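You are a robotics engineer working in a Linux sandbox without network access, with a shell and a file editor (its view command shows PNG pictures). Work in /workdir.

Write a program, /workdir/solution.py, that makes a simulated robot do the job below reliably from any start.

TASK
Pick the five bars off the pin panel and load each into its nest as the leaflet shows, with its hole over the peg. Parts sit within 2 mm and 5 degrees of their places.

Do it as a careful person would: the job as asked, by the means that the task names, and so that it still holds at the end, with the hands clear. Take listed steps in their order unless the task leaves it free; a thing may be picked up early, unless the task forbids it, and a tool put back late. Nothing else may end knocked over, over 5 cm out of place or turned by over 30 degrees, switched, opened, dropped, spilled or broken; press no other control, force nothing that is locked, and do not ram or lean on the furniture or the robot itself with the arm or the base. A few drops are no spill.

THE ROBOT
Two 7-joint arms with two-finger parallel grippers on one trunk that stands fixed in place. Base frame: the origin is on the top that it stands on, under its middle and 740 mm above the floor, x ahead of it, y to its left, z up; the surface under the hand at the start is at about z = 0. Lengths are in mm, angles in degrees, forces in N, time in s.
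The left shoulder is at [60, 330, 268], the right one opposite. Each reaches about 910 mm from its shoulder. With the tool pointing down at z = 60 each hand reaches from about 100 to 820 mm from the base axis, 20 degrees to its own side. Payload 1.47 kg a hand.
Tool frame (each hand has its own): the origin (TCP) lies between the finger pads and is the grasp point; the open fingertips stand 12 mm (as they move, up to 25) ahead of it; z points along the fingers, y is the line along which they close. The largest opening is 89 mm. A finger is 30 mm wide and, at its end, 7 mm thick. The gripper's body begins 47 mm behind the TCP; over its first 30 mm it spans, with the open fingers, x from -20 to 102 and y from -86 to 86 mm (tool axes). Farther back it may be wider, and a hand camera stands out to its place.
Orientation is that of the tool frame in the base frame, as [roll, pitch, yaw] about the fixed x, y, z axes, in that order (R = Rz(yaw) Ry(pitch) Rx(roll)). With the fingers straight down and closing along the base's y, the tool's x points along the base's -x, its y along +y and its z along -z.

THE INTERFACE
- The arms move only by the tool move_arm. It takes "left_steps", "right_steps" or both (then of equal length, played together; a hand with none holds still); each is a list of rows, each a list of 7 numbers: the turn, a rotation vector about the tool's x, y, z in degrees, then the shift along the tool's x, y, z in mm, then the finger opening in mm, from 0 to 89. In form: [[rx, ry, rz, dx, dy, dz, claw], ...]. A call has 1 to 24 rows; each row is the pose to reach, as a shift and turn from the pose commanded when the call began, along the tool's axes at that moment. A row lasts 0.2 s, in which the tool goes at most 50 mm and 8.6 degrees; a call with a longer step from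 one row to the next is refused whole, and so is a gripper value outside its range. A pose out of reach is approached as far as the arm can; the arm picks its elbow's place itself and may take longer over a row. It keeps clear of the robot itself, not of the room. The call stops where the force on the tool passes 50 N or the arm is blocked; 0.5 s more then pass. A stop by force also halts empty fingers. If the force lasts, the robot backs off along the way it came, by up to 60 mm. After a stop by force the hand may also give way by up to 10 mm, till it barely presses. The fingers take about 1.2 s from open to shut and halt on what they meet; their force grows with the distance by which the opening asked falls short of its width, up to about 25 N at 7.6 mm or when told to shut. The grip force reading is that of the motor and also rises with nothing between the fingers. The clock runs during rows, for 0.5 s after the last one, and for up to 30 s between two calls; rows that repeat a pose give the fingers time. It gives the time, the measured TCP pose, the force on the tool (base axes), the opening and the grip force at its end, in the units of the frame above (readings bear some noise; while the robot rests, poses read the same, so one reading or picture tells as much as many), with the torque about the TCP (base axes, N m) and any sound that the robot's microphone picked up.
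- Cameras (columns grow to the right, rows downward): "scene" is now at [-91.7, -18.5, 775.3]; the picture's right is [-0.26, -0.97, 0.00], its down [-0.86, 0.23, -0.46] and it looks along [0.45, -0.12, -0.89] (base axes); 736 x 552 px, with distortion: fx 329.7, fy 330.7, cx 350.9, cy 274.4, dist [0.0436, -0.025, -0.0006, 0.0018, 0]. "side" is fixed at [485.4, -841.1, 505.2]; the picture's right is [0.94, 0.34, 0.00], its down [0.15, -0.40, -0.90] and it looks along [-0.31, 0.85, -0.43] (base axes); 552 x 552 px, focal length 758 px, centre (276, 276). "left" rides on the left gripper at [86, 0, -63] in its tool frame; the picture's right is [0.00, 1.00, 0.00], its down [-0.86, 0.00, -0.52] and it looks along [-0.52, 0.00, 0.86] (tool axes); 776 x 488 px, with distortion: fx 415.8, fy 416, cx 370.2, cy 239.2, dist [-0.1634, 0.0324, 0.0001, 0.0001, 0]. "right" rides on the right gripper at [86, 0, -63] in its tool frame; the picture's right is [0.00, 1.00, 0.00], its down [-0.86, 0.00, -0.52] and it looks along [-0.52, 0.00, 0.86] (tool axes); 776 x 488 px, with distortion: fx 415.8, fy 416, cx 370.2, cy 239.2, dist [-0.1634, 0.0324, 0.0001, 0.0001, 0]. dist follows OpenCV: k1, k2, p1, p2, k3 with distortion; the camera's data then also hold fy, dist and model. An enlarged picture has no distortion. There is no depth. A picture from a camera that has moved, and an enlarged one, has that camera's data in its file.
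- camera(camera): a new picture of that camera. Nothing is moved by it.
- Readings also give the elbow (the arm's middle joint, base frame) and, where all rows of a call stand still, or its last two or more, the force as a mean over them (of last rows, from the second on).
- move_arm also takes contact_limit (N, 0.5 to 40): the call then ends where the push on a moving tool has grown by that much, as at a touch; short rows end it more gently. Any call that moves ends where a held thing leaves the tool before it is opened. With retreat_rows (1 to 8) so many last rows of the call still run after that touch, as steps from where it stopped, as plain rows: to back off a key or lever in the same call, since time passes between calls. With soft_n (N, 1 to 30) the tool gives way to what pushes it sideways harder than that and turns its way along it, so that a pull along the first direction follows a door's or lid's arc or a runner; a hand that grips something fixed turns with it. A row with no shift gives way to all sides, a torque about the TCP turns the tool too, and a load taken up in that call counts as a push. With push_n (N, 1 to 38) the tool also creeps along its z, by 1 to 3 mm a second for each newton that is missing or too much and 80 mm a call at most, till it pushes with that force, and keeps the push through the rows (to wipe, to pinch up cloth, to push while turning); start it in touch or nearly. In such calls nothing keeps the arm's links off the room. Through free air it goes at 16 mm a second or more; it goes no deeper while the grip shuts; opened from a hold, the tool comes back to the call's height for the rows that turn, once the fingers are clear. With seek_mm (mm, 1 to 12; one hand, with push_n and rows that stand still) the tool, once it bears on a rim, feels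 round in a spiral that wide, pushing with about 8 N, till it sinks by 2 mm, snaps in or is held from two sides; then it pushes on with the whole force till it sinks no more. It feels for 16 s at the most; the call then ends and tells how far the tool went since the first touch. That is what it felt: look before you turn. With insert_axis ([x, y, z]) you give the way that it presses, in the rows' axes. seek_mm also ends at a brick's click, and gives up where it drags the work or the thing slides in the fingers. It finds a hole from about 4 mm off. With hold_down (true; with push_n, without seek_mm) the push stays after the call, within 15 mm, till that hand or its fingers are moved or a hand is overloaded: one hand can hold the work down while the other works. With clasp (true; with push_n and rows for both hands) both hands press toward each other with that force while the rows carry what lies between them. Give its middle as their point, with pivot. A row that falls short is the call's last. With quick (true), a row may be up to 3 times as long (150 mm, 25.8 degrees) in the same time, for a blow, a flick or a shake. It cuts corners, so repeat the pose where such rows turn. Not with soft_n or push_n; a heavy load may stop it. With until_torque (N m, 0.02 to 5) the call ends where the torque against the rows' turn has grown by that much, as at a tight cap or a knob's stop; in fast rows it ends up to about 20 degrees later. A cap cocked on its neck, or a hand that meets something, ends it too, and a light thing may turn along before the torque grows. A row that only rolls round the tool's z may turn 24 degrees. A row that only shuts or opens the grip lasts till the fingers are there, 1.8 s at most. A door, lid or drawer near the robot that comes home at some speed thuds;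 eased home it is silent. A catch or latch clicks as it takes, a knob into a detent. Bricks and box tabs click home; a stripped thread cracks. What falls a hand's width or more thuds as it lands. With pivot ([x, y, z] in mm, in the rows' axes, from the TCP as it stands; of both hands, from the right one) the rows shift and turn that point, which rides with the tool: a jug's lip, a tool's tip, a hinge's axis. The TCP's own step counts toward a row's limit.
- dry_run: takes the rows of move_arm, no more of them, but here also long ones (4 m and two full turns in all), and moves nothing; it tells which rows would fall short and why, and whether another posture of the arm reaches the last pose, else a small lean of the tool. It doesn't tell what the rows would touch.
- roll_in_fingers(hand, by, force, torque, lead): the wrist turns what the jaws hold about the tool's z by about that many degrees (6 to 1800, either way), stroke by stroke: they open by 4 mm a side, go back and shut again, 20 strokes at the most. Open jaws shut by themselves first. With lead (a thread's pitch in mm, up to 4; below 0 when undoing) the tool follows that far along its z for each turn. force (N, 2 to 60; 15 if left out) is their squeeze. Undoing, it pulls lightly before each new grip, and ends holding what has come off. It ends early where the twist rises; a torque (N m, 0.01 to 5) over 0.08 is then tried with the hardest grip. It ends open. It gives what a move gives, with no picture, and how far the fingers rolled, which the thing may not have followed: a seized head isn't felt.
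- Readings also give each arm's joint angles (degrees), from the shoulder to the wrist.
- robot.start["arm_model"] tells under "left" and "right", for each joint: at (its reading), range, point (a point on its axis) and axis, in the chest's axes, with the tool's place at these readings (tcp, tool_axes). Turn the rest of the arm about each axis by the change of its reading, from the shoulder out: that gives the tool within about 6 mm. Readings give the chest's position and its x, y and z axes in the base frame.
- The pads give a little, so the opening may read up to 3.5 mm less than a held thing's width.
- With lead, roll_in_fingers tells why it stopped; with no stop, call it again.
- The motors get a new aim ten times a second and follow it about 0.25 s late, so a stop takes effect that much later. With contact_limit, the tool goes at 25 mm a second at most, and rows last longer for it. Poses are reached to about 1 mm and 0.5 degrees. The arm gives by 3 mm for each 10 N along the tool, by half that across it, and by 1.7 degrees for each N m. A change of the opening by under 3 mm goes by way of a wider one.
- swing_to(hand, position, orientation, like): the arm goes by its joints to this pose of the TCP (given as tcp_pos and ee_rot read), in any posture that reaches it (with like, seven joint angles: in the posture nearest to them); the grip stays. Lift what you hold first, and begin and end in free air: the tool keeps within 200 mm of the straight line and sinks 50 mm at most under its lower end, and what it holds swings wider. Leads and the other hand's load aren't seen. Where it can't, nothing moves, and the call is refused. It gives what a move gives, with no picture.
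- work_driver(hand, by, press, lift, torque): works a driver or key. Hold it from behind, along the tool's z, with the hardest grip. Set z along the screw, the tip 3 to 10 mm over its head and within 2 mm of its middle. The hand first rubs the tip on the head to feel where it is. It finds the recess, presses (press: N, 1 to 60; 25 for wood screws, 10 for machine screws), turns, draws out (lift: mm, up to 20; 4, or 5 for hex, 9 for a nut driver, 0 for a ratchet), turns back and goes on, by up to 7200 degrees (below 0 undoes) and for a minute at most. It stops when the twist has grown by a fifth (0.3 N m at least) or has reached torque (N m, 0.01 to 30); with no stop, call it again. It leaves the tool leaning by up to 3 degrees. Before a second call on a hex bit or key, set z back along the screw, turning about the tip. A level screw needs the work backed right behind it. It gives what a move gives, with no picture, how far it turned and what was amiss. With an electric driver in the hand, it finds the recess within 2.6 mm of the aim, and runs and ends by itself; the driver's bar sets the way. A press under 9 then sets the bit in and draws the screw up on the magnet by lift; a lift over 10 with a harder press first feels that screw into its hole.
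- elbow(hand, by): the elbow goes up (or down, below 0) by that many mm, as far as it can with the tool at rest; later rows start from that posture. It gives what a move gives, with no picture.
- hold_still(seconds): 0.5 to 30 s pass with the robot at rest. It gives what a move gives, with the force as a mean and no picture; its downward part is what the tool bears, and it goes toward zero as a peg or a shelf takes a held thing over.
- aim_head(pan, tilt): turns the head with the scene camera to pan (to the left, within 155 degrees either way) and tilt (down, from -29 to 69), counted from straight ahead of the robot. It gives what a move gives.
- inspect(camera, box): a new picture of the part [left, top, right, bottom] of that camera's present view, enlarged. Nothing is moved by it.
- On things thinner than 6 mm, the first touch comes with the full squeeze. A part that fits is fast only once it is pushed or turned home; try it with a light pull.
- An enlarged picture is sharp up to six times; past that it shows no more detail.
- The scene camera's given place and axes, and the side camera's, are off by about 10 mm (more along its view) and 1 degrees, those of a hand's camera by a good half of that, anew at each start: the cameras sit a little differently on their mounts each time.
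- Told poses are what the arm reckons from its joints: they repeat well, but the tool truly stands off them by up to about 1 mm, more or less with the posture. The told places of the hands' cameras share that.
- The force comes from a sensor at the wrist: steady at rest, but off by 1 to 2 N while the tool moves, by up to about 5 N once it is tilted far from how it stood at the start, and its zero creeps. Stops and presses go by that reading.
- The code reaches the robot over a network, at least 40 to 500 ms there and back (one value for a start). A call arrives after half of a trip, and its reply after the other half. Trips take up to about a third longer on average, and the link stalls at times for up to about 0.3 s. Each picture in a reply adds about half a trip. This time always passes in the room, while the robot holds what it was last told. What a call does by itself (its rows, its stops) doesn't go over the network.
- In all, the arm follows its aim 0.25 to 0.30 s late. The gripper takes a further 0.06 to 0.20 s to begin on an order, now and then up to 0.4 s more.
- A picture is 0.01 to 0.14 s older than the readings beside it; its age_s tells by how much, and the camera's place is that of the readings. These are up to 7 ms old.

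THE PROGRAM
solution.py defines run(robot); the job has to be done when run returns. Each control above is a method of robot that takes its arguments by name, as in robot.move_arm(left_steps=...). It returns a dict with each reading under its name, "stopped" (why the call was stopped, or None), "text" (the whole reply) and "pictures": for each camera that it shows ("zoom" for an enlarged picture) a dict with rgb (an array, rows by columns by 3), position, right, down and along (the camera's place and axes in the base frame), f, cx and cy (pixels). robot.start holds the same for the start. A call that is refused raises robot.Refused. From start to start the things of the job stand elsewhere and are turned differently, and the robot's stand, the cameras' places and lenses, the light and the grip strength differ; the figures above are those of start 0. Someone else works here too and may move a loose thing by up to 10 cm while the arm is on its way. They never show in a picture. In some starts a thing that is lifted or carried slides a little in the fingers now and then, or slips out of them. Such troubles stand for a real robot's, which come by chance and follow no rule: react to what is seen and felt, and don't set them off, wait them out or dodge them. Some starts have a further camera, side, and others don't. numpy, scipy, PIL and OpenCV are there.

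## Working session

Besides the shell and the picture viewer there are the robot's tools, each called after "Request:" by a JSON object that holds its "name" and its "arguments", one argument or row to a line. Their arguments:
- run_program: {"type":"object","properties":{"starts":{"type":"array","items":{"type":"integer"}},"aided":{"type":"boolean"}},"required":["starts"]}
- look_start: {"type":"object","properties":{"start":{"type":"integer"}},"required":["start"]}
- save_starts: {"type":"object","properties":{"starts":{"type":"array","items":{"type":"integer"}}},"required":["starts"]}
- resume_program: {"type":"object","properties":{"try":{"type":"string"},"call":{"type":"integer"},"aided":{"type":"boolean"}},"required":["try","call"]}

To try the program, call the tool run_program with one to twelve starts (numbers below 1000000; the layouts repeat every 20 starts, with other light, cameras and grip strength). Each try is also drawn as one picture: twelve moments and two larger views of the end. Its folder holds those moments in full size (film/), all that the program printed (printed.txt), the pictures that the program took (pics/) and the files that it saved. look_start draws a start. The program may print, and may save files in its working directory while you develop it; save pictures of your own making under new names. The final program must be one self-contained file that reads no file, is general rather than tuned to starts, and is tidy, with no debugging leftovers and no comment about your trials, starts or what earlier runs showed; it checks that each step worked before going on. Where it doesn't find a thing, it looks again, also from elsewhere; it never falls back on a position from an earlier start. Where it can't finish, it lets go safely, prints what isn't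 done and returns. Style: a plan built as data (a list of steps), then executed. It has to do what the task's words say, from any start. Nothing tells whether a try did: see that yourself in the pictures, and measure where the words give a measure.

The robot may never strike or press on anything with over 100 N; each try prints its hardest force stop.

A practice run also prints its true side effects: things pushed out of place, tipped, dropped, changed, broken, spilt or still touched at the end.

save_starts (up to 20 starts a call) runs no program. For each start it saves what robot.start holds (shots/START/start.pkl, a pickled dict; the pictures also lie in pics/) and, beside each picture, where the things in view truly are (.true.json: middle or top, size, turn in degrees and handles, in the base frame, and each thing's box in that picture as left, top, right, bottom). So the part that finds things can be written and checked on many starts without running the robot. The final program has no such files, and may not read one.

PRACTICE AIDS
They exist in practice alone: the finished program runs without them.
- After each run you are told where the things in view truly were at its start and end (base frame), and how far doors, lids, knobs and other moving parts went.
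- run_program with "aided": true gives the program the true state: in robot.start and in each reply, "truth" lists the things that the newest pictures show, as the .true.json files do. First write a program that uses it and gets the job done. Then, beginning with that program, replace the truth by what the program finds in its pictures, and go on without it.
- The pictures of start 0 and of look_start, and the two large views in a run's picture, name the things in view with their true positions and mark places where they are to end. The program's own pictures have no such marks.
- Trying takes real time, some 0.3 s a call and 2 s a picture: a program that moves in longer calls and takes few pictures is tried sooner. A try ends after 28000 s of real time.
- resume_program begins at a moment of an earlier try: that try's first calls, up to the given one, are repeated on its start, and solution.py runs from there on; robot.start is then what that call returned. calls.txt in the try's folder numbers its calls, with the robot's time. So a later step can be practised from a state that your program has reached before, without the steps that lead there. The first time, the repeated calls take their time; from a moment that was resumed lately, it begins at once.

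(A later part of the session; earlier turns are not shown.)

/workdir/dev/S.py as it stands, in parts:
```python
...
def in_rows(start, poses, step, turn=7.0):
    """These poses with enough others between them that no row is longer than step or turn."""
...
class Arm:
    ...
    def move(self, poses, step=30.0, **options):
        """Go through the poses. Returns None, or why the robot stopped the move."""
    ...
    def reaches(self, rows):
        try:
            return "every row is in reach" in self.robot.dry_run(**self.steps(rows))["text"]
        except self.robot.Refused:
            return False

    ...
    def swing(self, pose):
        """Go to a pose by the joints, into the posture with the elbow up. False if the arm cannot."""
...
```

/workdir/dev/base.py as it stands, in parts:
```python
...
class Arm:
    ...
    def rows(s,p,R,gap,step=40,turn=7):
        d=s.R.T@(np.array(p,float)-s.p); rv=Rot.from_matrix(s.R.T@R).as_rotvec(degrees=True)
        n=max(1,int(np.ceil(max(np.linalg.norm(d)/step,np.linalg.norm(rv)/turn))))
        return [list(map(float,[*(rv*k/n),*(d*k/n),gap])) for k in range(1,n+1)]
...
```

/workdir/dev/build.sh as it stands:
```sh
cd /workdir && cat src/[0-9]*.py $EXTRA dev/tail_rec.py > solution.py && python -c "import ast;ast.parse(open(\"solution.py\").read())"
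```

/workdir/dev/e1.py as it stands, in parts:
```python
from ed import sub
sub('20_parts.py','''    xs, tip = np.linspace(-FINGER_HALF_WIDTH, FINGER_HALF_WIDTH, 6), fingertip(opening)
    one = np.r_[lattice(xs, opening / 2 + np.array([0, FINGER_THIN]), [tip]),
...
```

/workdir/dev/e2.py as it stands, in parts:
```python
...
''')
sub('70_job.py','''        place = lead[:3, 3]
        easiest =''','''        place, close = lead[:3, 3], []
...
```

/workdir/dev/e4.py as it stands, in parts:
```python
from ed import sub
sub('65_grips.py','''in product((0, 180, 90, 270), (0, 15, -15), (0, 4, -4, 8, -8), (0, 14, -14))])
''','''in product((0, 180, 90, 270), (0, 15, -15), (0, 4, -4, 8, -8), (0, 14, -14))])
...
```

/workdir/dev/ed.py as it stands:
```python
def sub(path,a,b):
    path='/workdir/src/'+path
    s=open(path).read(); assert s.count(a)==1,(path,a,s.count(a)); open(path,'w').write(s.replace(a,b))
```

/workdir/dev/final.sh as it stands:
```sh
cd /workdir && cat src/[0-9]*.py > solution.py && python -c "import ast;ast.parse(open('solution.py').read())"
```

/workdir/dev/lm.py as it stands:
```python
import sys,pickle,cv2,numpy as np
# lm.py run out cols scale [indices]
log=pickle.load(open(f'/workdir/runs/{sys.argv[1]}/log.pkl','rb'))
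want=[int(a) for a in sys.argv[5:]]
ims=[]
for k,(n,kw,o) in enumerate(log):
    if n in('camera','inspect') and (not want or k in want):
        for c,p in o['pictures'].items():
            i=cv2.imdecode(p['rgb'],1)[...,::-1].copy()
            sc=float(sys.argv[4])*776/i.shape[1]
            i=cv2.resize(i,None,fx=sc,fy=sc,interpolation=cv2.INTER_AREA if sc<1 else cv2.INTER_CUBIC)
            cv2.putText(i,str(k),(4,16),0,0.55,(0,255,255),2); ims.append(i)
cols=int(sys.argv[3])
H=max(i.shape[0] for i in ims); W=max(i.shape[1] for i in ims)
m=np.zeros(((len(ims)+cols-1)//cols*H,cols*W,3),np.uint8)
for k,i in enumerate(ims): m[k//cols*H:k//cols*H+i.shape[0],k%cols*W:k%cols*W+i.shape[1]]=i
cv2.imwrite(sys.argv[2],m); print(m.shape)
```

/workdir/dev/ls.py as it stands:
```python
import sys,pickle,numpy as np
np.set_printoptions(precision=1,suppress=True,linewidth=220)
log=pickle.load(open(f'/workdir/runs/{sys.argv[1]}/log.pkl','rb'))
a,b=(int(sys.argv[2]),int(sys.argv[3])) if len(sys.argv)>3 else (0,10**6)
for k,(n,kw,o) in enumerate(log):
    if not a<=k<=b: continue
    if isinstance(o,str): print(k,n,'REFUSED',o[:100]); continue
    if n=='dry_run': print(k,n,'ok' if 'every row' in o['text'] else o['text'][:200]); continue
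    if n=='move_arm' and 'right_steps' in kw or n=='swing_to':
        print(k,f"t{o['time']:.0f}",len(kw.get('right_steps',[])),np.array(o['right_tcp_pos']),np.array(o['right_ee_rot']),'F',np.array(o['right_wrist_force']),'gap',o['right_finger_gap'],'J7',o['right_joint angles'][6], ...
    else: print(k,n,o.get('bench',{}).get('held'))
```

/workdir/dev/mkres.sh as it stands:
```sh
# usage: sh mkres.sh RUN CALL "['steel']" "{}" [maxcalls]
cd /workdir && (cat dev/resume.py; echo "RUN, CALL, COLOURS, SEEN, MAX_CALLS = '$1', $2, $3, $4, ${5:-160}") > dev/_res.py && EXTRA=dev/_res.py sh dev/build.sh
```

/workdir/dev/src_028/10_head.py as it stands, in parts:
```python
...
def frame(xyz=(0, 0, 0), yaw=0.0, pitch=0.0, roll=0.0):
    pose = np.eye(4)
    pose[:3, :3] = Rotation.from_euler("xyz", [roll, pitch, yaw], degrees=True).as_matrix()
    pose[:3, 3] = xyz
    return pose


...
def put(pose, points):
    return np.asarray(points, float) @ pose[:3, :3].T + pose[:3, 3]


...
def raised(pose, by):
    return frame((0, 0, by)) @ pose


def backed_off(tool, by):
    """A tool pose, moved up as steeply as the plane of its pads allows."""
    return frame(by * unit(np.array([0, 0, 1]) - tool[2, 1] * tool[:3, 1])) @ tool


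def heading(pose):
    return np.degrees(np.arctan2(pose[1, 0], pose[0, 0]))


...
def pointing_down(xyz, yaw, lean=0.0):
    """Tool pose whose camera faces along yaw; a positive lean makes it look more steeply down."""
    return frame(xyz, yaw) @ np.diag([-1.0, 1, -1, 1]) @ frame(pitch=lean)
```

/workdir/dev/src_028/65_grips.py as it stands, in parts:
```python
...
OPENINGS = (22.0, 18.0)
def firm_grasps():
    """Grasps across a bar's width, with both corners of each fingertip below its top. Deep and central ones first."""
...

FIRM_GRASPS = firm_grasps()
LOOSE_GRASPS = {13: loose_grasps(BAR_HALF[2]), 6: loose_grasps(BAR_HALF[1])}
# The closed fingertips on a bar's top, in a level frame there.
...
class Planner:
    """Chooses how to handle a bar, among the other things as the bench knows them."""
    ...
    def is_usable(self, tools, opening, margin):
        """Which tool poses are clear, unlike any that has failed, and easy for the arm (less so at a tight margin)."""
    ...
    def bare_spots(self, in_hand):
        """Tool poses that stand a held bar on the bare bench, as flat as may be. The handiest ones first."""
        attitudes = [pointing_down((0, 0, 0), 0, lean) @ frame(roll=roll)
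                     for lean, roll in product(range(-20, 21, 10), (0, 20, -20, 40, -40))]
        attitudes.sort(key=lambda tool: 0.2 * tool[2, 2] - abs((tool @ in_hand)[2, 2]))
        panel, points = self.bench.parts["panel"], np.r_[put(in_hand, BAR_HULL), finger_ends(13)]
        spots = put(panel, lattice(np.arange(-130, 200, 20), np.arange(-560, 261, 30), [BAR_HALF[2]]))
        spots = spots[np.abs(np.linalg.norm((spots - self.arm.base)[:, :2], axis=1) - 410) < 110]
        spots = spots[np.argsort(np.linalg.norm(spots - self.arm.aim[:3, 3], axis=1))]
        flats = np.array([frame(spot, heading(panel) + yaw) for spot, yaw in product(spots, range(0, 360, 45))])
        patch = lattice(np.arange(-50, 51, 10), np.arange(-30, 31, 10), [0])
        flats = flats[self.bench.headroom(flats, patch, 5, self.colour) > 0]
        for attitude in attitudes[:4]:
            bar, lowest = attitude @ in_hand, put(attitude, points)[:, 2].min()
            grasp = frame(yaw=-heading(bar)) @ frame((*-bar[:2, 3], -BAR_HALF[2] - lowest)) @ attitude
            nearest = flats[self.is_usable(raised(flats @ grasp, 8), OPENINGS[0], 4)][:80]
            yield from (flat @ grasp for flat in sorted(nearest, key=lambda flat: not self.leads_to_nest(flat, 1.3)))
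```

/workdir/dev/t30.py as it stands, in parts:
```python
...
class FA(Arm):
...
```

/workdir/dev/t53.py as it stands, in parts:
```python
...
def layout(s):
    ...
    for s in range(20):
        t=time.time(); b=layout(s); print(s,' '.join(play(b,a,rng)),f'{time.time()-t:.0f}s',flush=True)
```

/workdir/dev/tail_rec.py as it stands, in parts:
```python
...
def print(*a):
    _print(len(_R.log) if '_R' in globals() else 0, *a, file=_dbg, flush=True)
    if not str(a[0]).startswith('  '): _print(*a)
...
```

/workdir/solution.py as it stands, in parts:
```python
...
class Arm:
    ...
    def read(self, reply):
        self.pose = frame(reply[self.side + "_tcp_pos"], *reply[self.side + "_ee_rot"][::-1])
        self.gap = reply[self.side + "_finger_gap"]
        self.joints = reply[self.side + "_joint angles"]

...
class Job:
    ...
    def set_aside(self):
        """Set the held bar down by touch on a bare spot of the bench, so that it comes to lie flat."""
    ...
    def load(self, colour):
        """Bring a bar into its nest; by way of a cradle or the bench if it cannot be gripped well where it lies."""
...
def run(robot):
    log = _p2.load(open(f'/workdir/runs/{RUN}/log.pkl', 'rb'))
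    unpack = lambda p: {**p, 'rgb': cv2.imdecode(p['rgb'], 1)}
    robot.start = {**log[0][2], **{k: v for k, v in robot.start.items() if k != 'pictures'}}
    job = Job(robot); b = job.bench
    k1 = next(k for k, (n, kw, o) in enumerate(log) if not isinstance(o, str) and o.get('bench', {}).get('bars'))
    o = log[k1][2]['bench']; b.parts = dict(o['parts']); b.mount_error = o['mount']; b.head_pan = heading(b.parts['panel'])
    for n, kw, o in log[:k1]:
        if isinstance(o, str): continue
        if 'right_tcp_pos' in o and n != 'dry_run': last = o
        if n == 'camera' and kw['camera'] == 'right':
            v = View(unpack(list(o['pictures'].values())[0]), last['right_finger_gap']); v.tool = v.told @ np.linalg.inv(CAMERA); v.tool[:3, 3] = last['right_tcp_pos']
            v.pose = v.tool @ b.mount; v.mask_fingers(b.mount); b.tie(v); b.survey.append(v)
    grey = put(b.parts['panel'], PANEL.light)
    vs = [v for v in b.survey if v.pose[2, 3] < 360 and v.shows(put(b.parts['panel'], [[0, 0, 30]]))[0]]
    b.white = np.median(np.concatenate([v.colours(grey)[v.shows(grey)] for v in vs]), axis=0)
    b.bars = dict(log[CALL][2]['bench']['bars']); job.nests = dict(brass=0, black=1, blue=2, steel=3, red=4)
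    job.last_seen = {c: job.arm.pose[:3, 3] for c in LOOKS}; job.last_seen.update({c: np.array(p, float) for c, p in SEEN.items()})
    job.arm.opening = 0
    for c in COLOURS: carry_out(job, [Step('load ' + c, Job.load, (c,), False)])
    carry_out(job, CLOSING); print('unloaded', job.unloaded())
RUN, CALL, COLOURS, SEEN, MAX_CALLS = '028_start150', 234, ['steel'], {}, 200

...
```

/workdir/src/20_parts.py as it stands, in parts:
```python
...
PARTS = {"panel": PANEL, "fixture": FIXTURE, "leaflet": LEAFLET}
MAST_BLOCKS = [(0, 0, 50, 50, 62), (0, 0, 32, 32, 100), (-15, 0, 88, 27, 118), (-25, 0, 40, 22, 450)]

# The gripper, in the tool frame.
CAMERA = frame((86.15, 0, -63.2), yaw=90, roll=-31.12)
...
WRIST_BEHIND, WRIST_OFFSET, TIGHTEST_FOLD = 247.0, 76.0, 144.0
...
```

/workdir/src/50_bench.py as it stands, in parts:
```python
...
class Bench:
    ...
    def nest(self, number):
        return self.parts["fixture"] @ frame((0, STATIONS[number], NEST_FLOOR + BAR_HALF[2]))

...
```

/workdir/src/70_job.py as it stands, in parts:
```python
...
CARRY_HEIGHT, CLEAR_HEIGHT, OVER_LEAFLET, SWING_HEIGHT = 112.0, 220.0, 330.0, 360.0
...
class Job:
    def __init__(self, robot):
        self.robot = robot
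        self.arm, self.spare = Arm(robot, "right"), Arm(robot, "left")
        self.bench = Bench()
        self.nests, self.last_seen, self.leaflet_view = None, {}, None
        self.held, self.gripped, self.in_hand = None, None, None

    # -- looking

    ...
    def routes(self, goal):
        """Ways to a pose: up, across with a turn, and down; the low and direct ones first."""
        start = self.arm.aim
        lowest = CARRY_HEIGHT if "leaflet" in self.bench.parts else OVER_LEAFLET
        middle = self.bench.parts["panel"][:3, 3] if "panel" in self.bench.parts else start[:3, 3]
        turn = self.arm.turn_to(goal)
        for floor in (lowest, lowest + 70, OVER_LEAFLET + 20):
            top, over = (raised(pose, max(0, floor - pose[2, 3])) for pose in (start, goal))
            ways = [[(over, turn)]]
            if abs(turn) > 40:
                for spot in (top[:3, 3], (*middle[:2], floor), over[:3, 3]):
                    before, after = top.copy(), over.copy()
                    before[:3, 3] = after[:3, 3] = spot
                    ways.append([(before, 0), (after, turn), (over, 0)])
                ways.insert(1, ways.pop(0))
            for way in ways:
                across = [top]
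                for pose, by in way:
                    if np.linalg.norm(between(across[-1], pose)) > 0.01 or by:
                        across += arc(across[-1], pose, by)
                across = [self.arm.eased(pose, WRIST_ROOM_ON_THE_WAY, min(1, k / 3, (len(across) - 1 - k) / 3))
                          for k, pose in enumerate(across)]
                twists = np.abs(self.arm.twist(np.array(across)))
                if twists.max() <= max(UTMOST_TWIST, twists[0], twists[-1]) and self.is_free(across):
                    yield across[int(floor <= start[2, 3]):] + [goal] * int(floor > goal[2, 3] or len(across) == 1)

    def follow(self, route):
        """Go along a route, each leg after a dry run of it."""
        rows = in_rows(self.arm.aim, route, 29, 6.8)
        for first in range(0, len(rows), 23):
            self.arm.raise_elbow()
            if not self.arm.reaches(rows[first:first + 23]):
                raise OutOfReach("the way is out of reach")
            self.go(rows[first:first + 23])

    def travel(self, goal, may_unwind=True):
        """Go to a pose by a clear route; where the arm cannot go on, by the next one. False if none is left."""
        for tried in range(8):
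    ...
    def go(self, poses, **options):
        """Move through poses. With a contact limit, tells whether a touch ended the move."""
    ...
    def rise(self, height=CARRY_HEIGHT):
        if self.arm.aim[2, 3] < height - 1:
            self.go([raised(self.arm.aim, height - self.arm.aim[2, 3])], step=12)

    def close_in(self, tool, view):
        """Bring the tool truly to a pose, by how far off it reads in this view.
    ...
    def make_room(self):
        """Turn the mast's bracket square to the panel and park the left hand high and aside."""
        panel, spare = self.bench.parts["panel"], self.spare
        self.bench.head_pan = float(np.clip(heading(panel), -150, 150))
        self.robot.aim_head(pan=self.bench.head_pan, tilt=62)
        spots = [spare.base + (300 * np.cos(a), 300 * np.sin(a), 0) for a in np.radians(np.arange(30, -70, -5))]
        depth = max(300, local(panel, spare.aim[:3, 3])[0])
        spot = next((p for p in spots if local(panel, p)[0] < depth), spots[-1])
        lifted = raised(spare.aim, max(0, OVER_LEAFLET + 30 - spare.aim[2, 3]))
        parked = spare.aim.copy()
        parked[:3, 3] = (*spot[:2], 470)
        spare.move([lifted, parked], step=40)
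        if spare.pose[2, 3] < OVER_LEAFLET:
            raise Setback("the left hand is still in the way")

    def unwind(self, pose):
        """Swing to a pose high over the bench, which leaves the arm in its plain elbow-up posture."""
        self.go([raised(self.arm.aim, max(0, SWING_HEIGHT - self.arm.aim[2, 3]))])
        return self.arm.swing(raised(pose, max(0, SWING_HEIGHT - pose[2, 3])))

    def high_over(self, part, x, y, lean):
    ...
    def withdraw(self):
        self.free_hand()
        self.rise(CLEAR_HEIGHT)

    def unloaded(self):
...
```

```bash
cd /workdir; cat runs/029_start150/debug.txt | cut -c1-220; python dev/ls.py 029_start150 90 132 2>&1 | cut -c1-260
```

```text
1    look_over [195.7  95.3  25. ]
9    examine ([184.6, 73.6, 28.5], [64.0, -1.0, -147.0])
17     examine []
17     search steel ([184.6, 75.9, 29.5], [35.0, -0.0, 33.0])
17    pick steel ([184.6, 75.9, 29.5], [35.0, -0.0, 33.0]) tip [21.    0.07  0.19] lean 0 22.5 to None
24     refit steel True ([184.6, 74.7, 28.8], [35.0, 0.0, 33.0]) 0.73 0.64
24 the steel bar does not lie as it seemed; trying again
25    pick steel ([184.6, 74.7, 28.8], [35.0, 0.0, 33.0]) tip [21.    0.07  0.19] lean 0 19.5 to None
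29     refit steel True ([184.7, 75.0, 28.7], [35.0, -0.0, 33.0]) 0.73 0.7
31     refit steel True ([184.7, 75.1, 28.3], [35.0, -1.0, 33.0]) 0.72 0.72
31 the steel bar does not lie as it seemed; trying again
32    pick steel ([184.7, 75.1, 28.3], [35.0, -1.0, 33.0]) tip [19.5   0.62  1.69] lean -6 22.5 to None
36     refit steel True ([185.0, 75.3, 28.3], [35.0, -1.0, 33.0]) 0.7 0.61
36 the steel bar does not lie as it seemed; trying again
37    pick steel ([185.0, 75.3, 28.3], [35.0, -1.0, 33.0]) tip [21.    0.62  1.69] lean -6 22.5 to None
41     refit steel True ([185.1, 75.2, 28.2], [35.0, 0.0, 33.0]) 0.73 0.56
41 the steel bar does not lie as it seemed; trying again
42    drag steel ([185.1, 75.2, 28.2], [35.0, 0.0, 33.0])
50     lower 12.7 of 19.0
52    look_over [168.3   64.39  25.  ]
58    examine ([169.4, 70.9, 30.1], [38.0, 0.0, 22.0])
64     examine []
64     search steel ([170.5, 71.6, 30.2], [-90.0, 0.0, -158.0])
64    pick steel ([170.5, 71.6, 30.2], [-90.0, 0.0, -158.0]) tip [ 9.   4.9 -0. ] lean 0 13.0 to None
68     refit steel True ([170.7, 71.5, 30.2], [-90.0, 0.0, -158.0]) 0.75 1.0
73     refit steel True ([171.1, 71.6, 30.1], [-90.0, 0.0, -158.0]) 1.0 1.0
76     lower 14.8 of 15.0
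79     pick [ 0.15  0.   -0.45  0.   -0.09  0.  ] 5.9
88     set_aside ([69.9, 126.0, 43.7], [140.0, 0.0, 90.0])
89    look_over [ 97.81 134.82  25.  ]
91    [dry 90] (row 5: the arm would meet the other arm; short by 6.0 mm and 3.0 degrees; no clear posture reaches the last p
93    [dry 92] (row 3: the arm would meet the other arm; short by 23.0 mm and 0.0 degrees; no clear posture reaches the last 
95    [dry 94] (row 2: the arm would meet the other arm; short by 6.0 mm and 0.0 degrees; no clear posture reaches the last p
96 the arm fell short; trying again
96    look_over [ 97.81 134.82  25.  ]
98    [dry 97] (row 1: the arm would meet the other arm; short by 5.0 mm and 6.0 degrees; no clear posture reaches the last p
100    [dry 99] (row 1: the arm would meet the robot's body; short by 23.0 mm and 0.0 degrees; no clear posture reaches the la
102    [dry 101] (row 1: the arm would meet the robot's body; short by 27.0 mm and 0.0 degrees; no clear posture reaches the la
103 the arm fell short; trying again
103    look_over [ 97.81 134.82  25.  ]
105    [dry 104] (row 1: the arm would meet the other arm; short by 5.0 mm and 6.0 degrees; no clear posture reaches the last p
107    [dry 106] (row 1: the arm would meet the robot's body; short by 23.0 mm and 0.0 degrees; no clear posture reaches the la
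109    [dry 108] (row 1: the arm would meet the robot's body; short by 27.0 mm and 0.0 degrees; no clear posture reaches the la
110 the arm fell short; trying again
110    look_over [ 97.81 134.82  25.  ]
112    [dry 111] (row 1: the arm would meet the other arm; short by 5.0 mm and 6.0 degrees; no clear posture reaches the last p
114    [dry 113] (row 1: the arm would meet the robot's body; short by 23.0 mm and 0.0 degrees; no clear posture reaches the la
116    [dry 115] (row 1: the arm would meet the robot's body; short by 27.0 mm and 0.0 degrees; no clear posture reaches the la
117 the arm fell short; trying again
117    look_over [ 97.81 134.82  25.  ]
119    [dry 118] (row 1: the arm would meet the other arm; short by 5.0 mm and 6.0 degrees; no clear posture reaches the last p
121    [dry 120] (row 1: the arm would meet the robot's body; short by 23.0 mm and 0.0 degrees; no clear posture reaches the la
123    [dry 122] (row 1: the arm would meet the robot's body; short by 27.0 mm and 0.0 degrees; no clear posture reaches the la
124 the arm fell short; trying again
124    look_over [ 97.81 134.82  25.  ]
126    [dry 125] (row 1: the arm would meet the other arm; short by 5.0 mm and 6.0 degrees; no clear posture reaches the last p
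128    [dry 127] (row 1: the arm would meet the robot's body; short by 23.0 mm and 0.0 degrees; no clear posture reaches the la
130    [dry 129] (row 1: the arm would meet the robot's body; short by 27.0 mm and 0.0 degrees; no clear posture reaches the la
131 the arm fell short; trying again
131 could not load steel: it failed too often
132 could not take the hand clear: the arm fell short
132 unloaded ['steel', 'brass']
90 dry_run right hand would fall short: row 5, 6, 7, 8 (row 5: the arm would meet the other arm; short by 6.0 mm and 3.0 degrees; no clear posture reaches the last pose from here; it does with the tool turned by
91 elbow None
92 dry_run right hand would fall short: row 3, 4, 5, 6, 7, 8, 9, 10 (row 3: the arm would meet the other arm; short by 23.0 mm and 0.0 degrees; no clear posture reaches the last pose from here; it does with the 
93 elbow None
94 dry_run right hand would fall short: row 2, 3, 4, 5, 6, 7, 8, 9, 10, 11, 12, 13, 14, 15, 16, 17, 18, 19, 20, 21, 22 (row 2: the arm would meet the other arm; short by 6.0 mm and 0.0 degrees; no clear posture 
95 t634 9 [ 69.8 126.  159.3] [140.1  -0.1  90. ] F [0.5 0.3 0.2] gap 88.8 J7 47.0  
96 elbow None
97 dry_run right hand would fall short: row 1, 2, 3, 4, 5, 6, 7 (row 1: the arm would meet the other arm; short by 5.0 mm and 6.0 degrees; no clear posture reaches the last pose from here; it does with the tool 
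98 elbow None
99 dry_run right hand would fall short: row 1, 2, 3, 4, 5, 6, 7, 8 (row 1: the arm would meet the robot's body; short by 23.0 mm and 0.0 degrees; no clear posture reaches the last pose from here; it does with th
100 elbow None
101 dry_run right hand would fall short: row 1, 2, 3, 4, 5, 6, 7, 8, 9, 10, 11, 12, 13, 14, 15, 16, 17, 18, 19, 20 (row 1: the arm would meet the robot's body; short by 27.0 mm and 0.0 degrees; no clear posture r
102 t639 7 [ 69.8 126.  159.2] [140.1  -0.1  90. ] F [0.3 0.2 0.1] gap 88.8 J7 47.0  
103 elbow None
104 dry_run right hand would fall short: row 1, 2, 3, 4, 5, 6, 7 (row 1: the arm would meet the other arm; short by 5.0 mm and 6.0 degrees; no clear posture reaches the last pose from here; it does with the tool 
105 elbow None
106 dry_run right hand would fall short: row 1, 2, 3, 4, 5, 6, 7, 8 (row 1: the arm would meet the robot's body; short by 23.0 mm and 0.0 degrees; no clear posture reaches the last pose from here; it does with th
107 elbow None
108 dry_run right hand would fall short: row 1, 2, 3, 4, 5, 6, 7, 8, 9, 10, 11, 12, 13, 14, 15, 16, 17, 18, 19, 20 (row 1: the arm would meet the robot's body; short by 27.0 mm and 0.0 degrees; no clear posture r
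109 t644 7 [ 69.8 125.9 159.2] [140.1  -0.1  90. ] F [0.4 0.2 0.2] gap 88.8 J7 47.0  
110 elbow None
111 dry_run right hand would fall short: row 1, 2, 3, 4, 5, 6, 7 (row 1: the arm would meet the other arm; short by 5.0 mm and 6.0 degrees; no clear posture reaches the last pose from here; it does with the tool 
112 elbow None
113 dry_run right hand would fall short: row 1, 2, 3, 4, 5, 6, 7, 8 (row 1: the arm would meet the robot's body; short by 23.0 mm and 0.0 degrees; no clear posture reaches the last pose from here; it does with th
114 elbow None
115 dry_run right hand would fall short: row 1, 2, 3, 4, 5, 6, 7, 8, 9, 10, 11, 12, 13, 14, 15, 16, 17, 18, 19, 20 (row 1: the arm would meet the robot's body; short by 27.0 mm and 0.0 degrees; no clear posture r
116 t649 7 [ 69.7 126.  159.2] [140.1  -0.1  90. ] F [ 0.4  0.3 -0.1] gap 88.8 J7 47.0  
117 elbow None
118 dry_run right hand would fall short: row 1, 2, 3, 4, 5, 6, 7 (row 1: the arm would meet the other arm; short by 5.0 mm and 6.0 degrees; no clear posture reaches the last pose from here; it does with the tool 
119 elbow None
120 dry_run right hand would fall short: row 1, 2, 3, 4, 5, 6, 7, 8 (row 1: the arm would meet the robot's body; short by 23.0 mm and 0.0 degrees; no clear posture reaches the last pose from here; it does with th
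121 elbow None
122 dry_run right hand would fall short: row 1, 2, 3, 4, 5, 6, 7, 8, 9, 10, 11, 12, 13, 14, 15, 16, 17, 18, 19, 20 (row 1: the arm would meet the robot's body; short by 27.0 mm and 0.0 degrees; no clear posture r
123 t654 7 [ 69.8 126.  159.2] [140.1  -0.1  90. ] F [0.2 0.3 0.1] gap 88.8 J7 47.0  
124 elbow None
125 dry_run right hand would fall short: row 1, 2, 3, 4, 5, 6, 7 (row 1: the arm would meet the other arm; short by 5.0 mm and 6.0 degrees; no clear posture reaches the last pose from here; it does with the tool 
126 elbow None
127 dry_run right hand would fall short: row 1, 2, 3, 4, 5, 6, 7, 8 (row 1: the arm would meet the robot's body; short by 23.0 mm and 0.0 degrees; no clear posture reaches the last pose from here; it does with th
128 elbow None
129 dry_run right hand would fall short: row 1, 2, 3, 4, 5, 6, 7, 8, 9, 10, 11, 12, 13, 14, 15, 16, 17, 18, 19, 20 (row 1: the arm would meet the robot's body; short by 27.0 mm and 0.0 degrees; no clear posture r
130 t659 7 [ 69.8 126.  159.2] [140.1  -0.1  90. ] F [ 0.4  0.3 -0.2] gap 88.8 J7 47.0  
131 t660 6 [ 69.8 126.  159.2] [140.1  -0.1  90. ] F [ 0.4  0.3 -0.2] gap 88.8 J7 47.0  
132 end None
```

View /workdir/runs/029_start150/film.png

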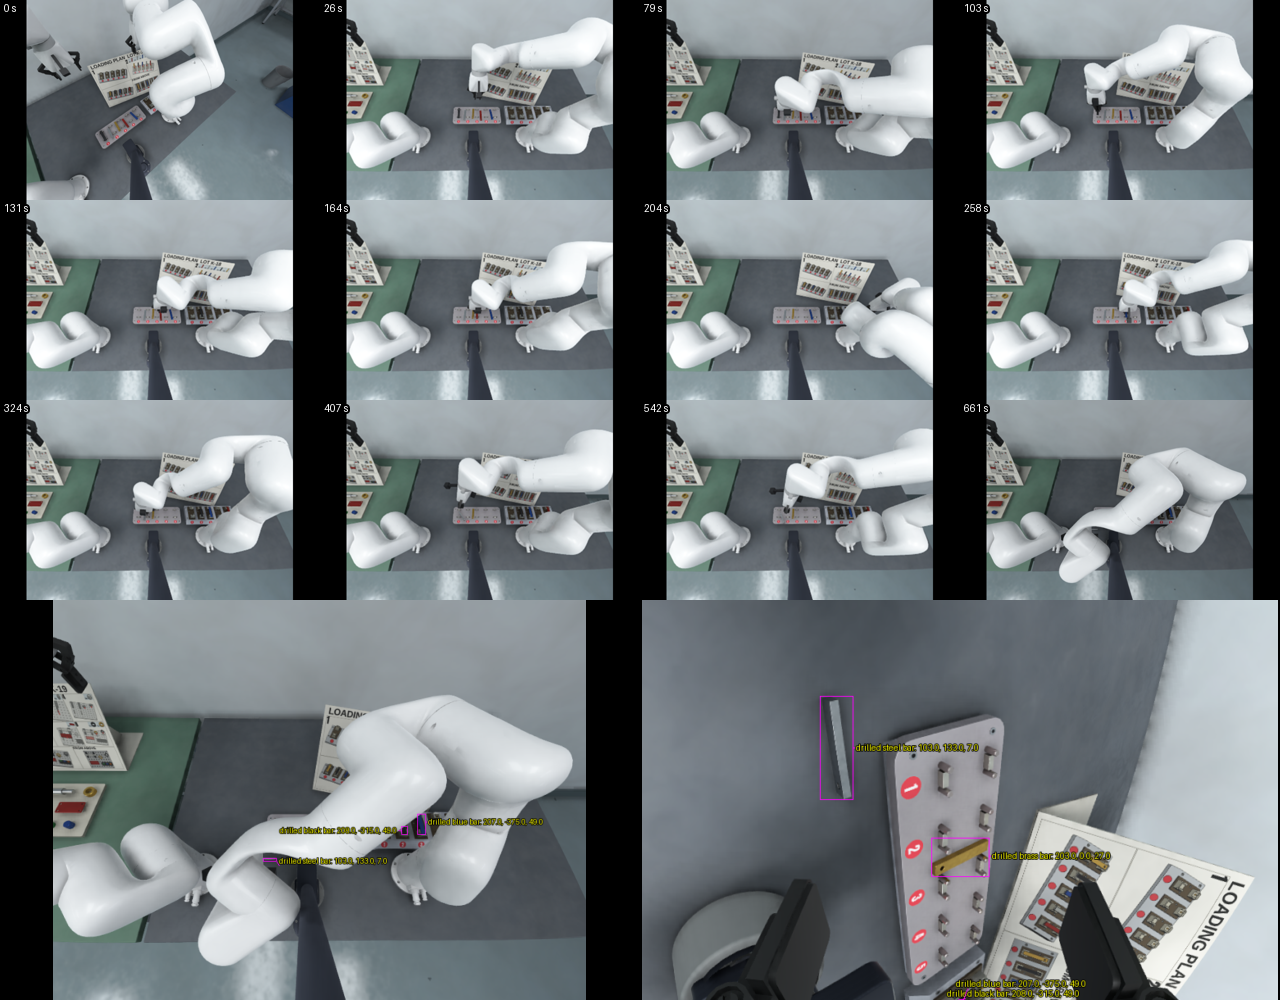

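```bash
cd /workdir; python dev/ls.py 029_start150 76 90 2>&1 | cut -c1-200; python dev/lm.py 029_start150 pics/a.png 3 0.55 4 8 12 16 23 30; grep -l set_aside runs/02[2-8]*/debug.txt | while read f; do grep -A8 "set_aside" $f | grep -E "set_aside|search" | sed "s|^|$(dirname $f | cut -d/ -f2) |"; done | cut -c1-130 | head -70
```

```text
76 t597 1 [163.1  68.5  50. ] [180.   -0.2  21.9] F [0.5 0.5 0.5] gap 5.9 J7 53.4  
77 t599 7 [163.1  68.3  67.2] [180.   -0.2  21.9] F [ 0.8  0.7 -0.2] gap 5.9 J7 53.6 CL 
78 t601 4 [162.5  68.4 112.5] [180.   -0.3  21.9] F [0.8 0.5 0.1] gap 5.9 J7 54.0  
79 dry_run ok
80 t611 15 [ 55.8 126.1  58. ] [139.9   0.1  90.1] F [ 0.1  0.6 -0.5] gap 5.9 J7 58.7  
81 elbow steel
82 dry_run ok
83 t618 24 [ 79.1 125.7  31. ] [139.9   0.1  90.1] F [ 0.4  0.1 -0.5] gap 5.9 J7 54.6 CL 
84 t621 19 [ 85.4 126.   24. ] [139.9   0.1  90. ] F [ 0.4 -0.6  0.5] gap 5.9 J7 55.1 CL stopped in row 9 (right hand):
85 t622 1 [ 85.2 126.2  24.7] [139.9   0.1  90.1] F [ 0.5  0.3 -0.4] gap 5.9 J7 55.0  
86 t623 1 [ 85.4 126.3  25.2] [139.9   0.1  90. ] F [0.9 0.3 1.6] gap 9.5 J7 55.0  
87 t625 6 [ 69.8 125.7  43.7] [139.9   0.1  90.1] F [ 0.1  0.3 -0.1] gap 10.1 J7 53.8  
88 t628 6 [ 69.4 125.7 111.6] [140.    0.1  90.1] F [0.3 0.2 0.1] gap 10.1 J7 50.3  
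89 elbow None
90 dry_run right hand would fall short: row 5, 6, 7, 8 (row 5: the arm would meet the other arm; short by 6.0 mm and 3.0 degrees; no clear posture reaches the last pose from here; it does with the too
(536, 1281, 3)
026_start122 203     set_aside ([172.5, -9.0, 52.7], [180.0, 10.0, 135.0])
026_start122 216     search brass ([170.3, -7.0, 2.9], [-0.0, -0.0, -44.0])
026_start122 606     set_aside ([171.3, -36.8, 53.5], [180.0, -0.0, -45.0])
026_start122 619     search steel ([156.2, -21.6, 2.9], [0.0, 0.0, 135.0])
026_start124 320     set_aside ([324.5, 52.3, 46.4], [-140.0, -0.0, 86.0])
026_start124 328     search red ([295.9, 56.7, 3.0], [-0.0, -0.0, -93.0])
026_start126 120     set_aside ([294.9, -100.3, 53.9], [180.0, 20.0, 90.0])
026_start126 133     search steel ([295.2, -104.9, 3.1], [0.0, 0.0, 90.0])
026_start126 303     set_aside ([333.4, -467.6, 52.8], [180.0, 20.0, -135.0])
026_start126 318     search red ([336.1, -465.5, 3.4], [-0.0, -0.0, 45.0])
026_start126 427     set_aside ([294.8, 38.7, 54.1], [180.0, -20.0, 90.0])
026_start126 434     search brass ([295.3, 44.6, 3.0], [0.0, 0.0, 90.0])
026_start133 82     set_aside ([248.8, -43.4, 55.9], [-180.0, 0.0, -45.0])
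026_start133 95     search brass ([233.8, -28.8, 2.9], [0.0, 0.0, 135.0])
027_start129 197     set_aside ([295.3, 97.3, 52.1], [180.0, 0.0, -90.0])
027_start129 206     search brass ([295.4, 114.4, 3.0], [0.0, 0.0, 90.0])
027_start130 155     set_aside ([192.0, -585.0, 51.4], [180.0, 0.0, 180.0])
027_start130 170     search red ([236.4, -584.9, 3.0], [-0.0, -0.0, -0.0])
028_start146 270     set_aside ([293.9, 91.5, 50.3], [180.0, 0.0, 90.0])
028_start146 277     search brass ([293.4, 76.0, 2.9], [0.0, 0.0, 90.0])
```

View /workdir/pics/a.png

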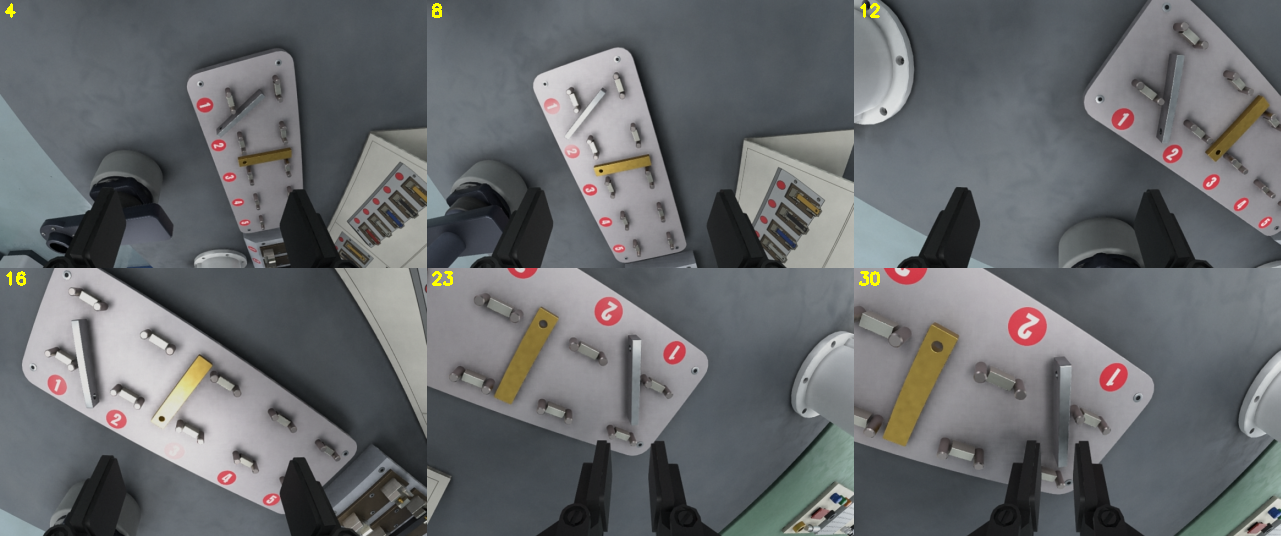

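```bash
cd /workdir/dev; cat > e3.py <<'EOF'
from ed import sub
sub('10_head.py','''def backed_off(tool, by):''','''def no_lower(pose, height):
    return raised(pose, max(0, height - pose[2, 3]))


def backed_off(tool, by):''')
sub('70_job.py','''            top, over = (raised(pose, max(0, floor - pose[2, 3])) for pose in (start, goal))
''','''            top, over = no_lower(start, floor), no_lower(goal, floor)
''')
sub('70_job.py','''            self.go(rows[first:first + 23])

''','''            self.go(rows[first:first + 23])
            self.trail = self.trail[-60:] + rows[first:first + 23]

''')
sub('70_job.py','''        self.held, self.gripped, self.in_hand = None, None, None
''','''        self.held, self.gripped, self.in_hand = None, None, None
        self.trail = []
''')
sub('70_job.py','''            self.go([raised(self.arm.aim, height - self.arm.aim[2, 3])], step=12)

''','''            self.go([no_lower(self.arm.aim, height)], step=12)

    def climb(self, height):
        """Go high up. Where the robot is in its own way, the hand first backs out as it came."""
        arm = self.arm
        self.rise()
        while self.trail and not arm.reaches(in_rows(arm.aim, [no_lower(arm.aim, height)], 29)):
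            self.trail, back = self.trail[:-5], self.trail[:-6:-1]
            self.go([no_lower(pose, CARRY_HEIGHT) for pose in back])
        self.trail = []
        self.go([no_lower(arm.aim, height)])

''')
sub('70_job.py','''        lifted = raised(spare.aim, max(0, OVER_LEAFLET + 30 - spare.aim[2, 3]))
        parked''','''        parked''')
sub('70_job.py','''spare.move([lifted, parked], step=40)''','''spare.move([no_lower(spare.aim, SWING_HEIGHT), parked], step=40)''')
sub('70_job.py','''        self.go([raised(self.arm.aim, max(0, SWING_HEIGHT - self.arm.aim[2, 3]))])
        return self.arm.swing(raised(pose, max(0, SWING_HEIGHT - pose[2, 3])))
''','''        self.climb(SWING_HEIGHT)
        return self.arm.swing(no_lower(pose, SWING_HEIGHT))
''')
sub('70_job.py','''        self.rise(CLEAR_HEIGHT)
''','''        self.climb(CLEAR_HEIGHT)
''')
sub('65_grips.py','''            nearest = flats[self.is_usable(raised(flats @ grasp, 8), OPENINGS[0], 4)][:80]
''','''            tools = raised(flats @ grasp, 8)
            in_the_open = np.minimum(flats[:, 0, 3], tools[:, 0, 3] - WRIST_BEHIND * tools[:, 0, 2]) > AHEAD_OF_MAST
            nearest = flats[in_the_open & self.is_usable(tools, OPENINGS[0], 4)][:80]
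''')
sub('20_parts.py','''(-25, 0, 40, 22, 450)]
''','''(-25, 0, 40, 22, 450)]
AHEAD_OF_MAST = 140.0
''')
EOF
python e3.py; cat > t62.py <<'EOF'
from t53 import *
a=FA()
for s in (0,6,1,13,10,3):
    b=layout(s); P=Planner(b,a,'steel',b.nest(3)); a.aim=pointing_down(put(b.parts['panel'],(0,100,112)),heading(b.parts['panel']))
    for name,ih in (('side',np.linalg.inv(frame(roll=90)@pointing_down((9,0,-4.9),0)@frame((0,0,-24.7)))),('lean',np.linalg.inv(pointing_down((18,0,2.6),0,18)@frame((0,0,-24.7)))),('end',np.linalg.inv(pointing_down((30,0,-2),0,0)@frame((0,0,-24.7))))):
        t=time.time(); L=list(islice(P.bare_spots(ih),0,60,7))
        print(s,name,len(L),[ (T[:2,3].round().tolist(),(T[:2,3]-247*T[:2,2]).round().tolist()) for T in L[:3]],f'{time.time()-t:.0f}s',flush=True)
EOF
python t62.py
```

```text
0 side 9 [([308.0, 124.0], [466.0, 124.0]), ([328.0, 94.0], [486.0, 94.0]), ([326.0, 98.0], [326.0, 256.0])] 4s
0 lean 9 [([295.0, 88.0], [295.0, 4.0]), ([295.0, 58.0], [295.0, -26.0]), ([295.0, 28.0], [295.0, -56.0])] 4s
0 end 9 [([295.0, 145.0], [295.0, 145.0]), ([315.0, 85.0], [315.0, 85.0]), ([285.0, 85.0], [285.0, 85.0])] 4s
6 side 9 [([308.0, 84.0], [466.0, 84.0]), ([306.0, 88.0], [306.0, 246.0]), ([318.0, 120.0], [430.0, 233.0])] 4s
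6 lean 9 [([295.0, 48.0], [295.0, -36.0]), ([296.0, 94.0], [237.0, 153.0]), ([296.0, 64.0], [237.0, 123.0])] 4s
6 end 9 [([295.0, 105.0], [295.0, 105.0]), ([295.0, -15.0], [295.0, -15.0]), ([336.0, 54.0], [336.0, 54.0])] 4s
1 side 9 [([154.0, 41.0], [154.0, 200.0]), ([196.0, 83.0], [196.0, 242.0]), ([334.0, -498.0], [446.0, -610.0])] 6s
1 lean 9 [([174.0, -40.0], [234.0, -100.0]), ([167.0, -5.0], [227.0, -64.0]), ([252.0, -90.0], [312.0, -149.0])] 4s
1 end 9 [([177.0, -43.0], [177.0, -43.0]), ([200.0, -7.0], [200.0, -7.0]), ([191.0, -28.0], [191.0, -28.0])] 5s
13 side 9 [([151.0, 72.0], [264.0, 184.0]), ([168.0, 98.0], [168.0, 256.0]), ([196.0, 126.0], [196.0, 285.0])] 8s
13 lean 9 [([210.0, -5.0], [270.0, -64.0]), ([224.0, 10.0], [284.0, -50.0]), ([184.0, 23.0], [184.0, -62.0])] 5s
13 end 9 [([170.0, 35.0], [170.0, 35.0]), ([255.0, -49.0], [255.0, -49.0]), ([235.0, 28.0], [235.0, 28.0])] 5s
10 side 9 [([308.0, 84.0], [466.0, 84.0]), ([306.0, 88.0], [306.0, 246.0]), ([318.0, 120.0], [430.0, 233.0])] 6s
10 lean 9 [([295.0, 48.0], [295.0, -36.0]), ([296.0, 94.0], [237.0, 153.0]), ([296.0, 64.0], [237.0, 123.0])] 7s
10 end 9 [([295.0, 105.0], [295.0, 105.0]), ([295.0, -15.0], [295.0, -15.0]), ([336.0, 54.0], [336.0, 54.0])] 8s
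3 side 9 [([168.0, 55.0], [168.0, 214.0]), ([175.0, 105.0], [175.0, 263.0]), ([567.0, -392.0], [679.0, -504.0])] 13s
3 lean 9 [([174.0, -40.0], [234.0, -100.0]), ([156.0, 37.0], [156.0, -48.0]), ([141.0, 108.0], [141.0, 23.0])] 9s
3 end 9 [([177.0, -43.0], [177.0, -43.0]), ([184.0, -23.0], [184.0, -23.0]), ([156.0, 21.0], [156.0, 21.0])] 8s
```

```bash
cd /workdir/dev; cat > e4.py <<'EOF'
from ed import sub
sub('65_grips.py','''            in_the_open = np.minimum(flats[:, 0, 3], tools[:, 0, 3] - WRIST_BEHIND * tools[:, 0, 2]) > AHEAD_OF_MAST
            nearest = flats[in_the_open & self.is_usable(tools, OPENINGS[0], 4)][:80]
''','''            fine = in_the_open(tools[:, :3, 3] - WRIST_BEHIND * tools[:, :3, 2])
            nearest = flats[fine & self.is_usable(tools, OPENINGS[0], 4)][:80]
''')
sub('65_grips.py','''        spots = spots[np.abs(np.linalg.norm((spots - self.arm.base)[:, :2], axis=1) - 410) < 110]
''','''        spots = spots[in_the_open(spots) & (np.abs(np.linalg.norm((spots - self.arm.base)[:, :2], axis=1) - 410) < 110)]
''')
sub('20_parts.py','''AHEAD_OF_MAST = 140.0
''','')
sub('65_grips.py','''FIRM_GRASPS = firm_grasps()
''','''def in_the_open(points):
    """Which points are well ahead of the mast and of the left arm."""
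    return points[:, 0] > 140 + 0.5 * np.maximum(points[:, 1], 0)


FIRM_GRASPS = firm_grasps()
''')
EOF
python e4.py; python t62.py; awk 'length>120{print FILENAME": "FNR}' ../src/*.py; sh mkres.sh 029_start150 0 "['steel']" "{}" 200; cat ../runs/029_start150/calls.txt | sed -n '1,3p;318,330p'
```

```text
0 side 9 [([308.0, 124.0], [466.0, 124.0]), ([328.0, 94.0], [486.0, 94.0]), ([326.0, 98.0], [326.0, 256.0])] 7s
0 lean 9 [([295.0, 88.0], [295.0, 4.0]), ([342.0, 85.0], [426.0, 85.0]), ([362.0, 85.0], [446.0, 85.0])] 7s
0 end 9 [([295.0, 145.0], [295.0, 145.0]), ([315.0, 85.0], [315.0, 85.0]), ([285.0, 85.0], [285.0, 85.0])] 6s
6 side 9 [([308.0, 84.0], [466.0, 84.0]), ([306.0, 88.0], [306.0, 246.0]), ([318.0, 120.0], [430.0, 233.0])] 7s
6 lean 9 [([295.0, 48.0], [295.0, -36.0]), ([296.0, 94.0], [237.0, 153.0]), ([296.0, 64.0], [237.0, 123.0])] 7s
6 end 9 [([295.0, 105.0], [295.0, 105.0]), ([295.0, -15.0], [295.0, -15.0]), ([336.0, 54.0], [336.0, 54.0])] 7s
1 side 9 [([186.0, 30.0], [186.0, -129.0]), ([367.0, -556.0], [254.0, -444.0]), ([418.0, -583.0], [531.0, -695.0])] 9s
1 lean 9 [([174.0, -40.0], [234.0, -100.0]), ([191.0, -55.0], [191.0, -139.0]), ([252.0, -90.0], [312.0, -149.0])] 8s
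1 end 9 [([177.0, -43.0], [177.0, -43.0]), ([200.0, -7.0], [200.0, -7.0]), ([191.0, -28.0], [191.0, -28.0])] 9s
13 side 9 [([200.0, 86.0], [200.0, -72.0]), ([572.0, -288.0], [730.0, -288.0]), ([402.0, -521.0], [290.0, -408.0])] 6s
13 lean 9 [([210.0, -5.0], [270.0, -64.0]), ([208.0, -12.0], [148.0, -71.0]), ([229.0, -33.0], [169.0, -93.0])] 6s
13 end 9 [([170.0, 35.0], [170.0, 35.0]), ([184.0, 50.0], [184.0, 50.0]), ([196.0, 7.0], [196.0, 7.0])] 7s
10 side 9 [([308.0, 84.0], [466.0, 84.0]), ([306.0, 88.0], [306.0, 246.0]), ([318.0, 120.0], [430.0, 233.0])] 5s
10 lean 9 [([295.0, 48.0], [295.0, -36.0]), ([296.0, 94.0], [237.0, 153.0]), ([296.0, 64.0], [237.0, 123.0])] 5s
10 end 9 [([295.0, 105.0], [295.0, 105.0]), ([295.0, -15.0], [295.0, -15.0]), ([336.0, 54.0], [336.0, 54.0])] 5s
3 side 9 [([186.0, 30.0], [186.0, -129.0]), ([581.0, -378.0], [693.0, -490.0]), ([440.0, -604.0], [552.0, -716.0])] 9s
3 lean 9 [([174.0, -40.0], [234.0, -100.0]), ([300.0, -514.0], [240.0, -574.0]), ([512.0, -387.0], [452.0, -446.0])] 9s
3 end 9 [([177.0, -43.0], [177.0, -43.0]), ([184.0, -23.0], [184.0, -23.0]), ([339.0, -474.0], [339.0, -474.0])] 8s
1 2.2 s aim_head
2 6.8 s move_arm
3 8.1 s move_arm
318 621.8 s move_arm
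319 623.3 s move_arm
320 625.3 s move_arm
321 627.8 s move_arm
322 628.9 s elbow
323 629.1 s dry_run
324 630.2 s elbow
325 630.5 s dry_run
326 631.6 s elbow
327 631.9 s dry_run
328 633.9 s move_arm
329 635.0 s elbow
330 635.3 s dry_run
```

```bash
cd /workdir/dev; sh mkres.sh 028_start150 234 "['steel']" "{}" 200; cd ..; python - <<'EOF'
s=open('solution.py').read()
s=s.replace("    job.arm.opening = 0\n","""    job.arm.opening = 0
    o = _p2.load(open('/workdir/runs/029_start150/log.pkl', 'rb'))[78][2]['bench']; job.held = 'steel'; job.in_hand = job.gripped = o['in_hand']
    keep = globals()['in_the_open']; globals()['in_the_open'] = lambda p: np.ones(len(p), bool); job.set_aside(); globals()['in_the_open'] = keep
""")
open('solution.py','w').write(s)
EOF
sed -n '309,313p' runs/029_start150/calls.txt
```

```text
309 597.2 s move_arm
310 599.4 s move_arm
311 601.0 s move_arm
312 606.1 s dry_run
313 610.8 s move_arm
```

Request:
{"name": "resume_program", "arguments": {
  "try": "029_start150",
  "call": 311
}}

```text
start 150: the program ran to its end; ended at 899 s after 131 calls; force stops 0; side effects: none; picture: runs/030_start150/film.png
truly, at the start (base frame, mm): drilled brass bar middle [203.0, 0.0, 27.0], turned 86.0 degrees; drilled black bar middle [205.0, 95.0, 34.0], turned -90.0 degrees; drilled blue bar middle [198.0, -120.0, 27.0], turned -82.0 degrees; drilled steel bar middle [192.0, 55.0, 27.0], turned 85.0 degrees; drilled red bar middle [190.0, -50.0, 27.0], turned 92.0 degrees; leaflet middle [411.0, -251.0, 133.0], turned -103.0 degrees
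truly, at the end (base frame, mm): drilled brass bar middle [203.0, 0.0, 27.0], turned 86.0 degrees; drilled black bar middle [208.0, -315.0, 49.0], turned -90.0 degrees; drilled blue bar middle [207.0, -375.0, 49.0], turned -90.0 degrees; drilled steel bar middle [209.0, -435.0, 49.0], turned 90.0 degrees; drilled red bar middle [208.0, -495.0, 49.0], turned -90.0 degrees; leaflet middle [411.0, -251.0, 133.0], turned -103.0 degrees
unloaded ['brass']
```

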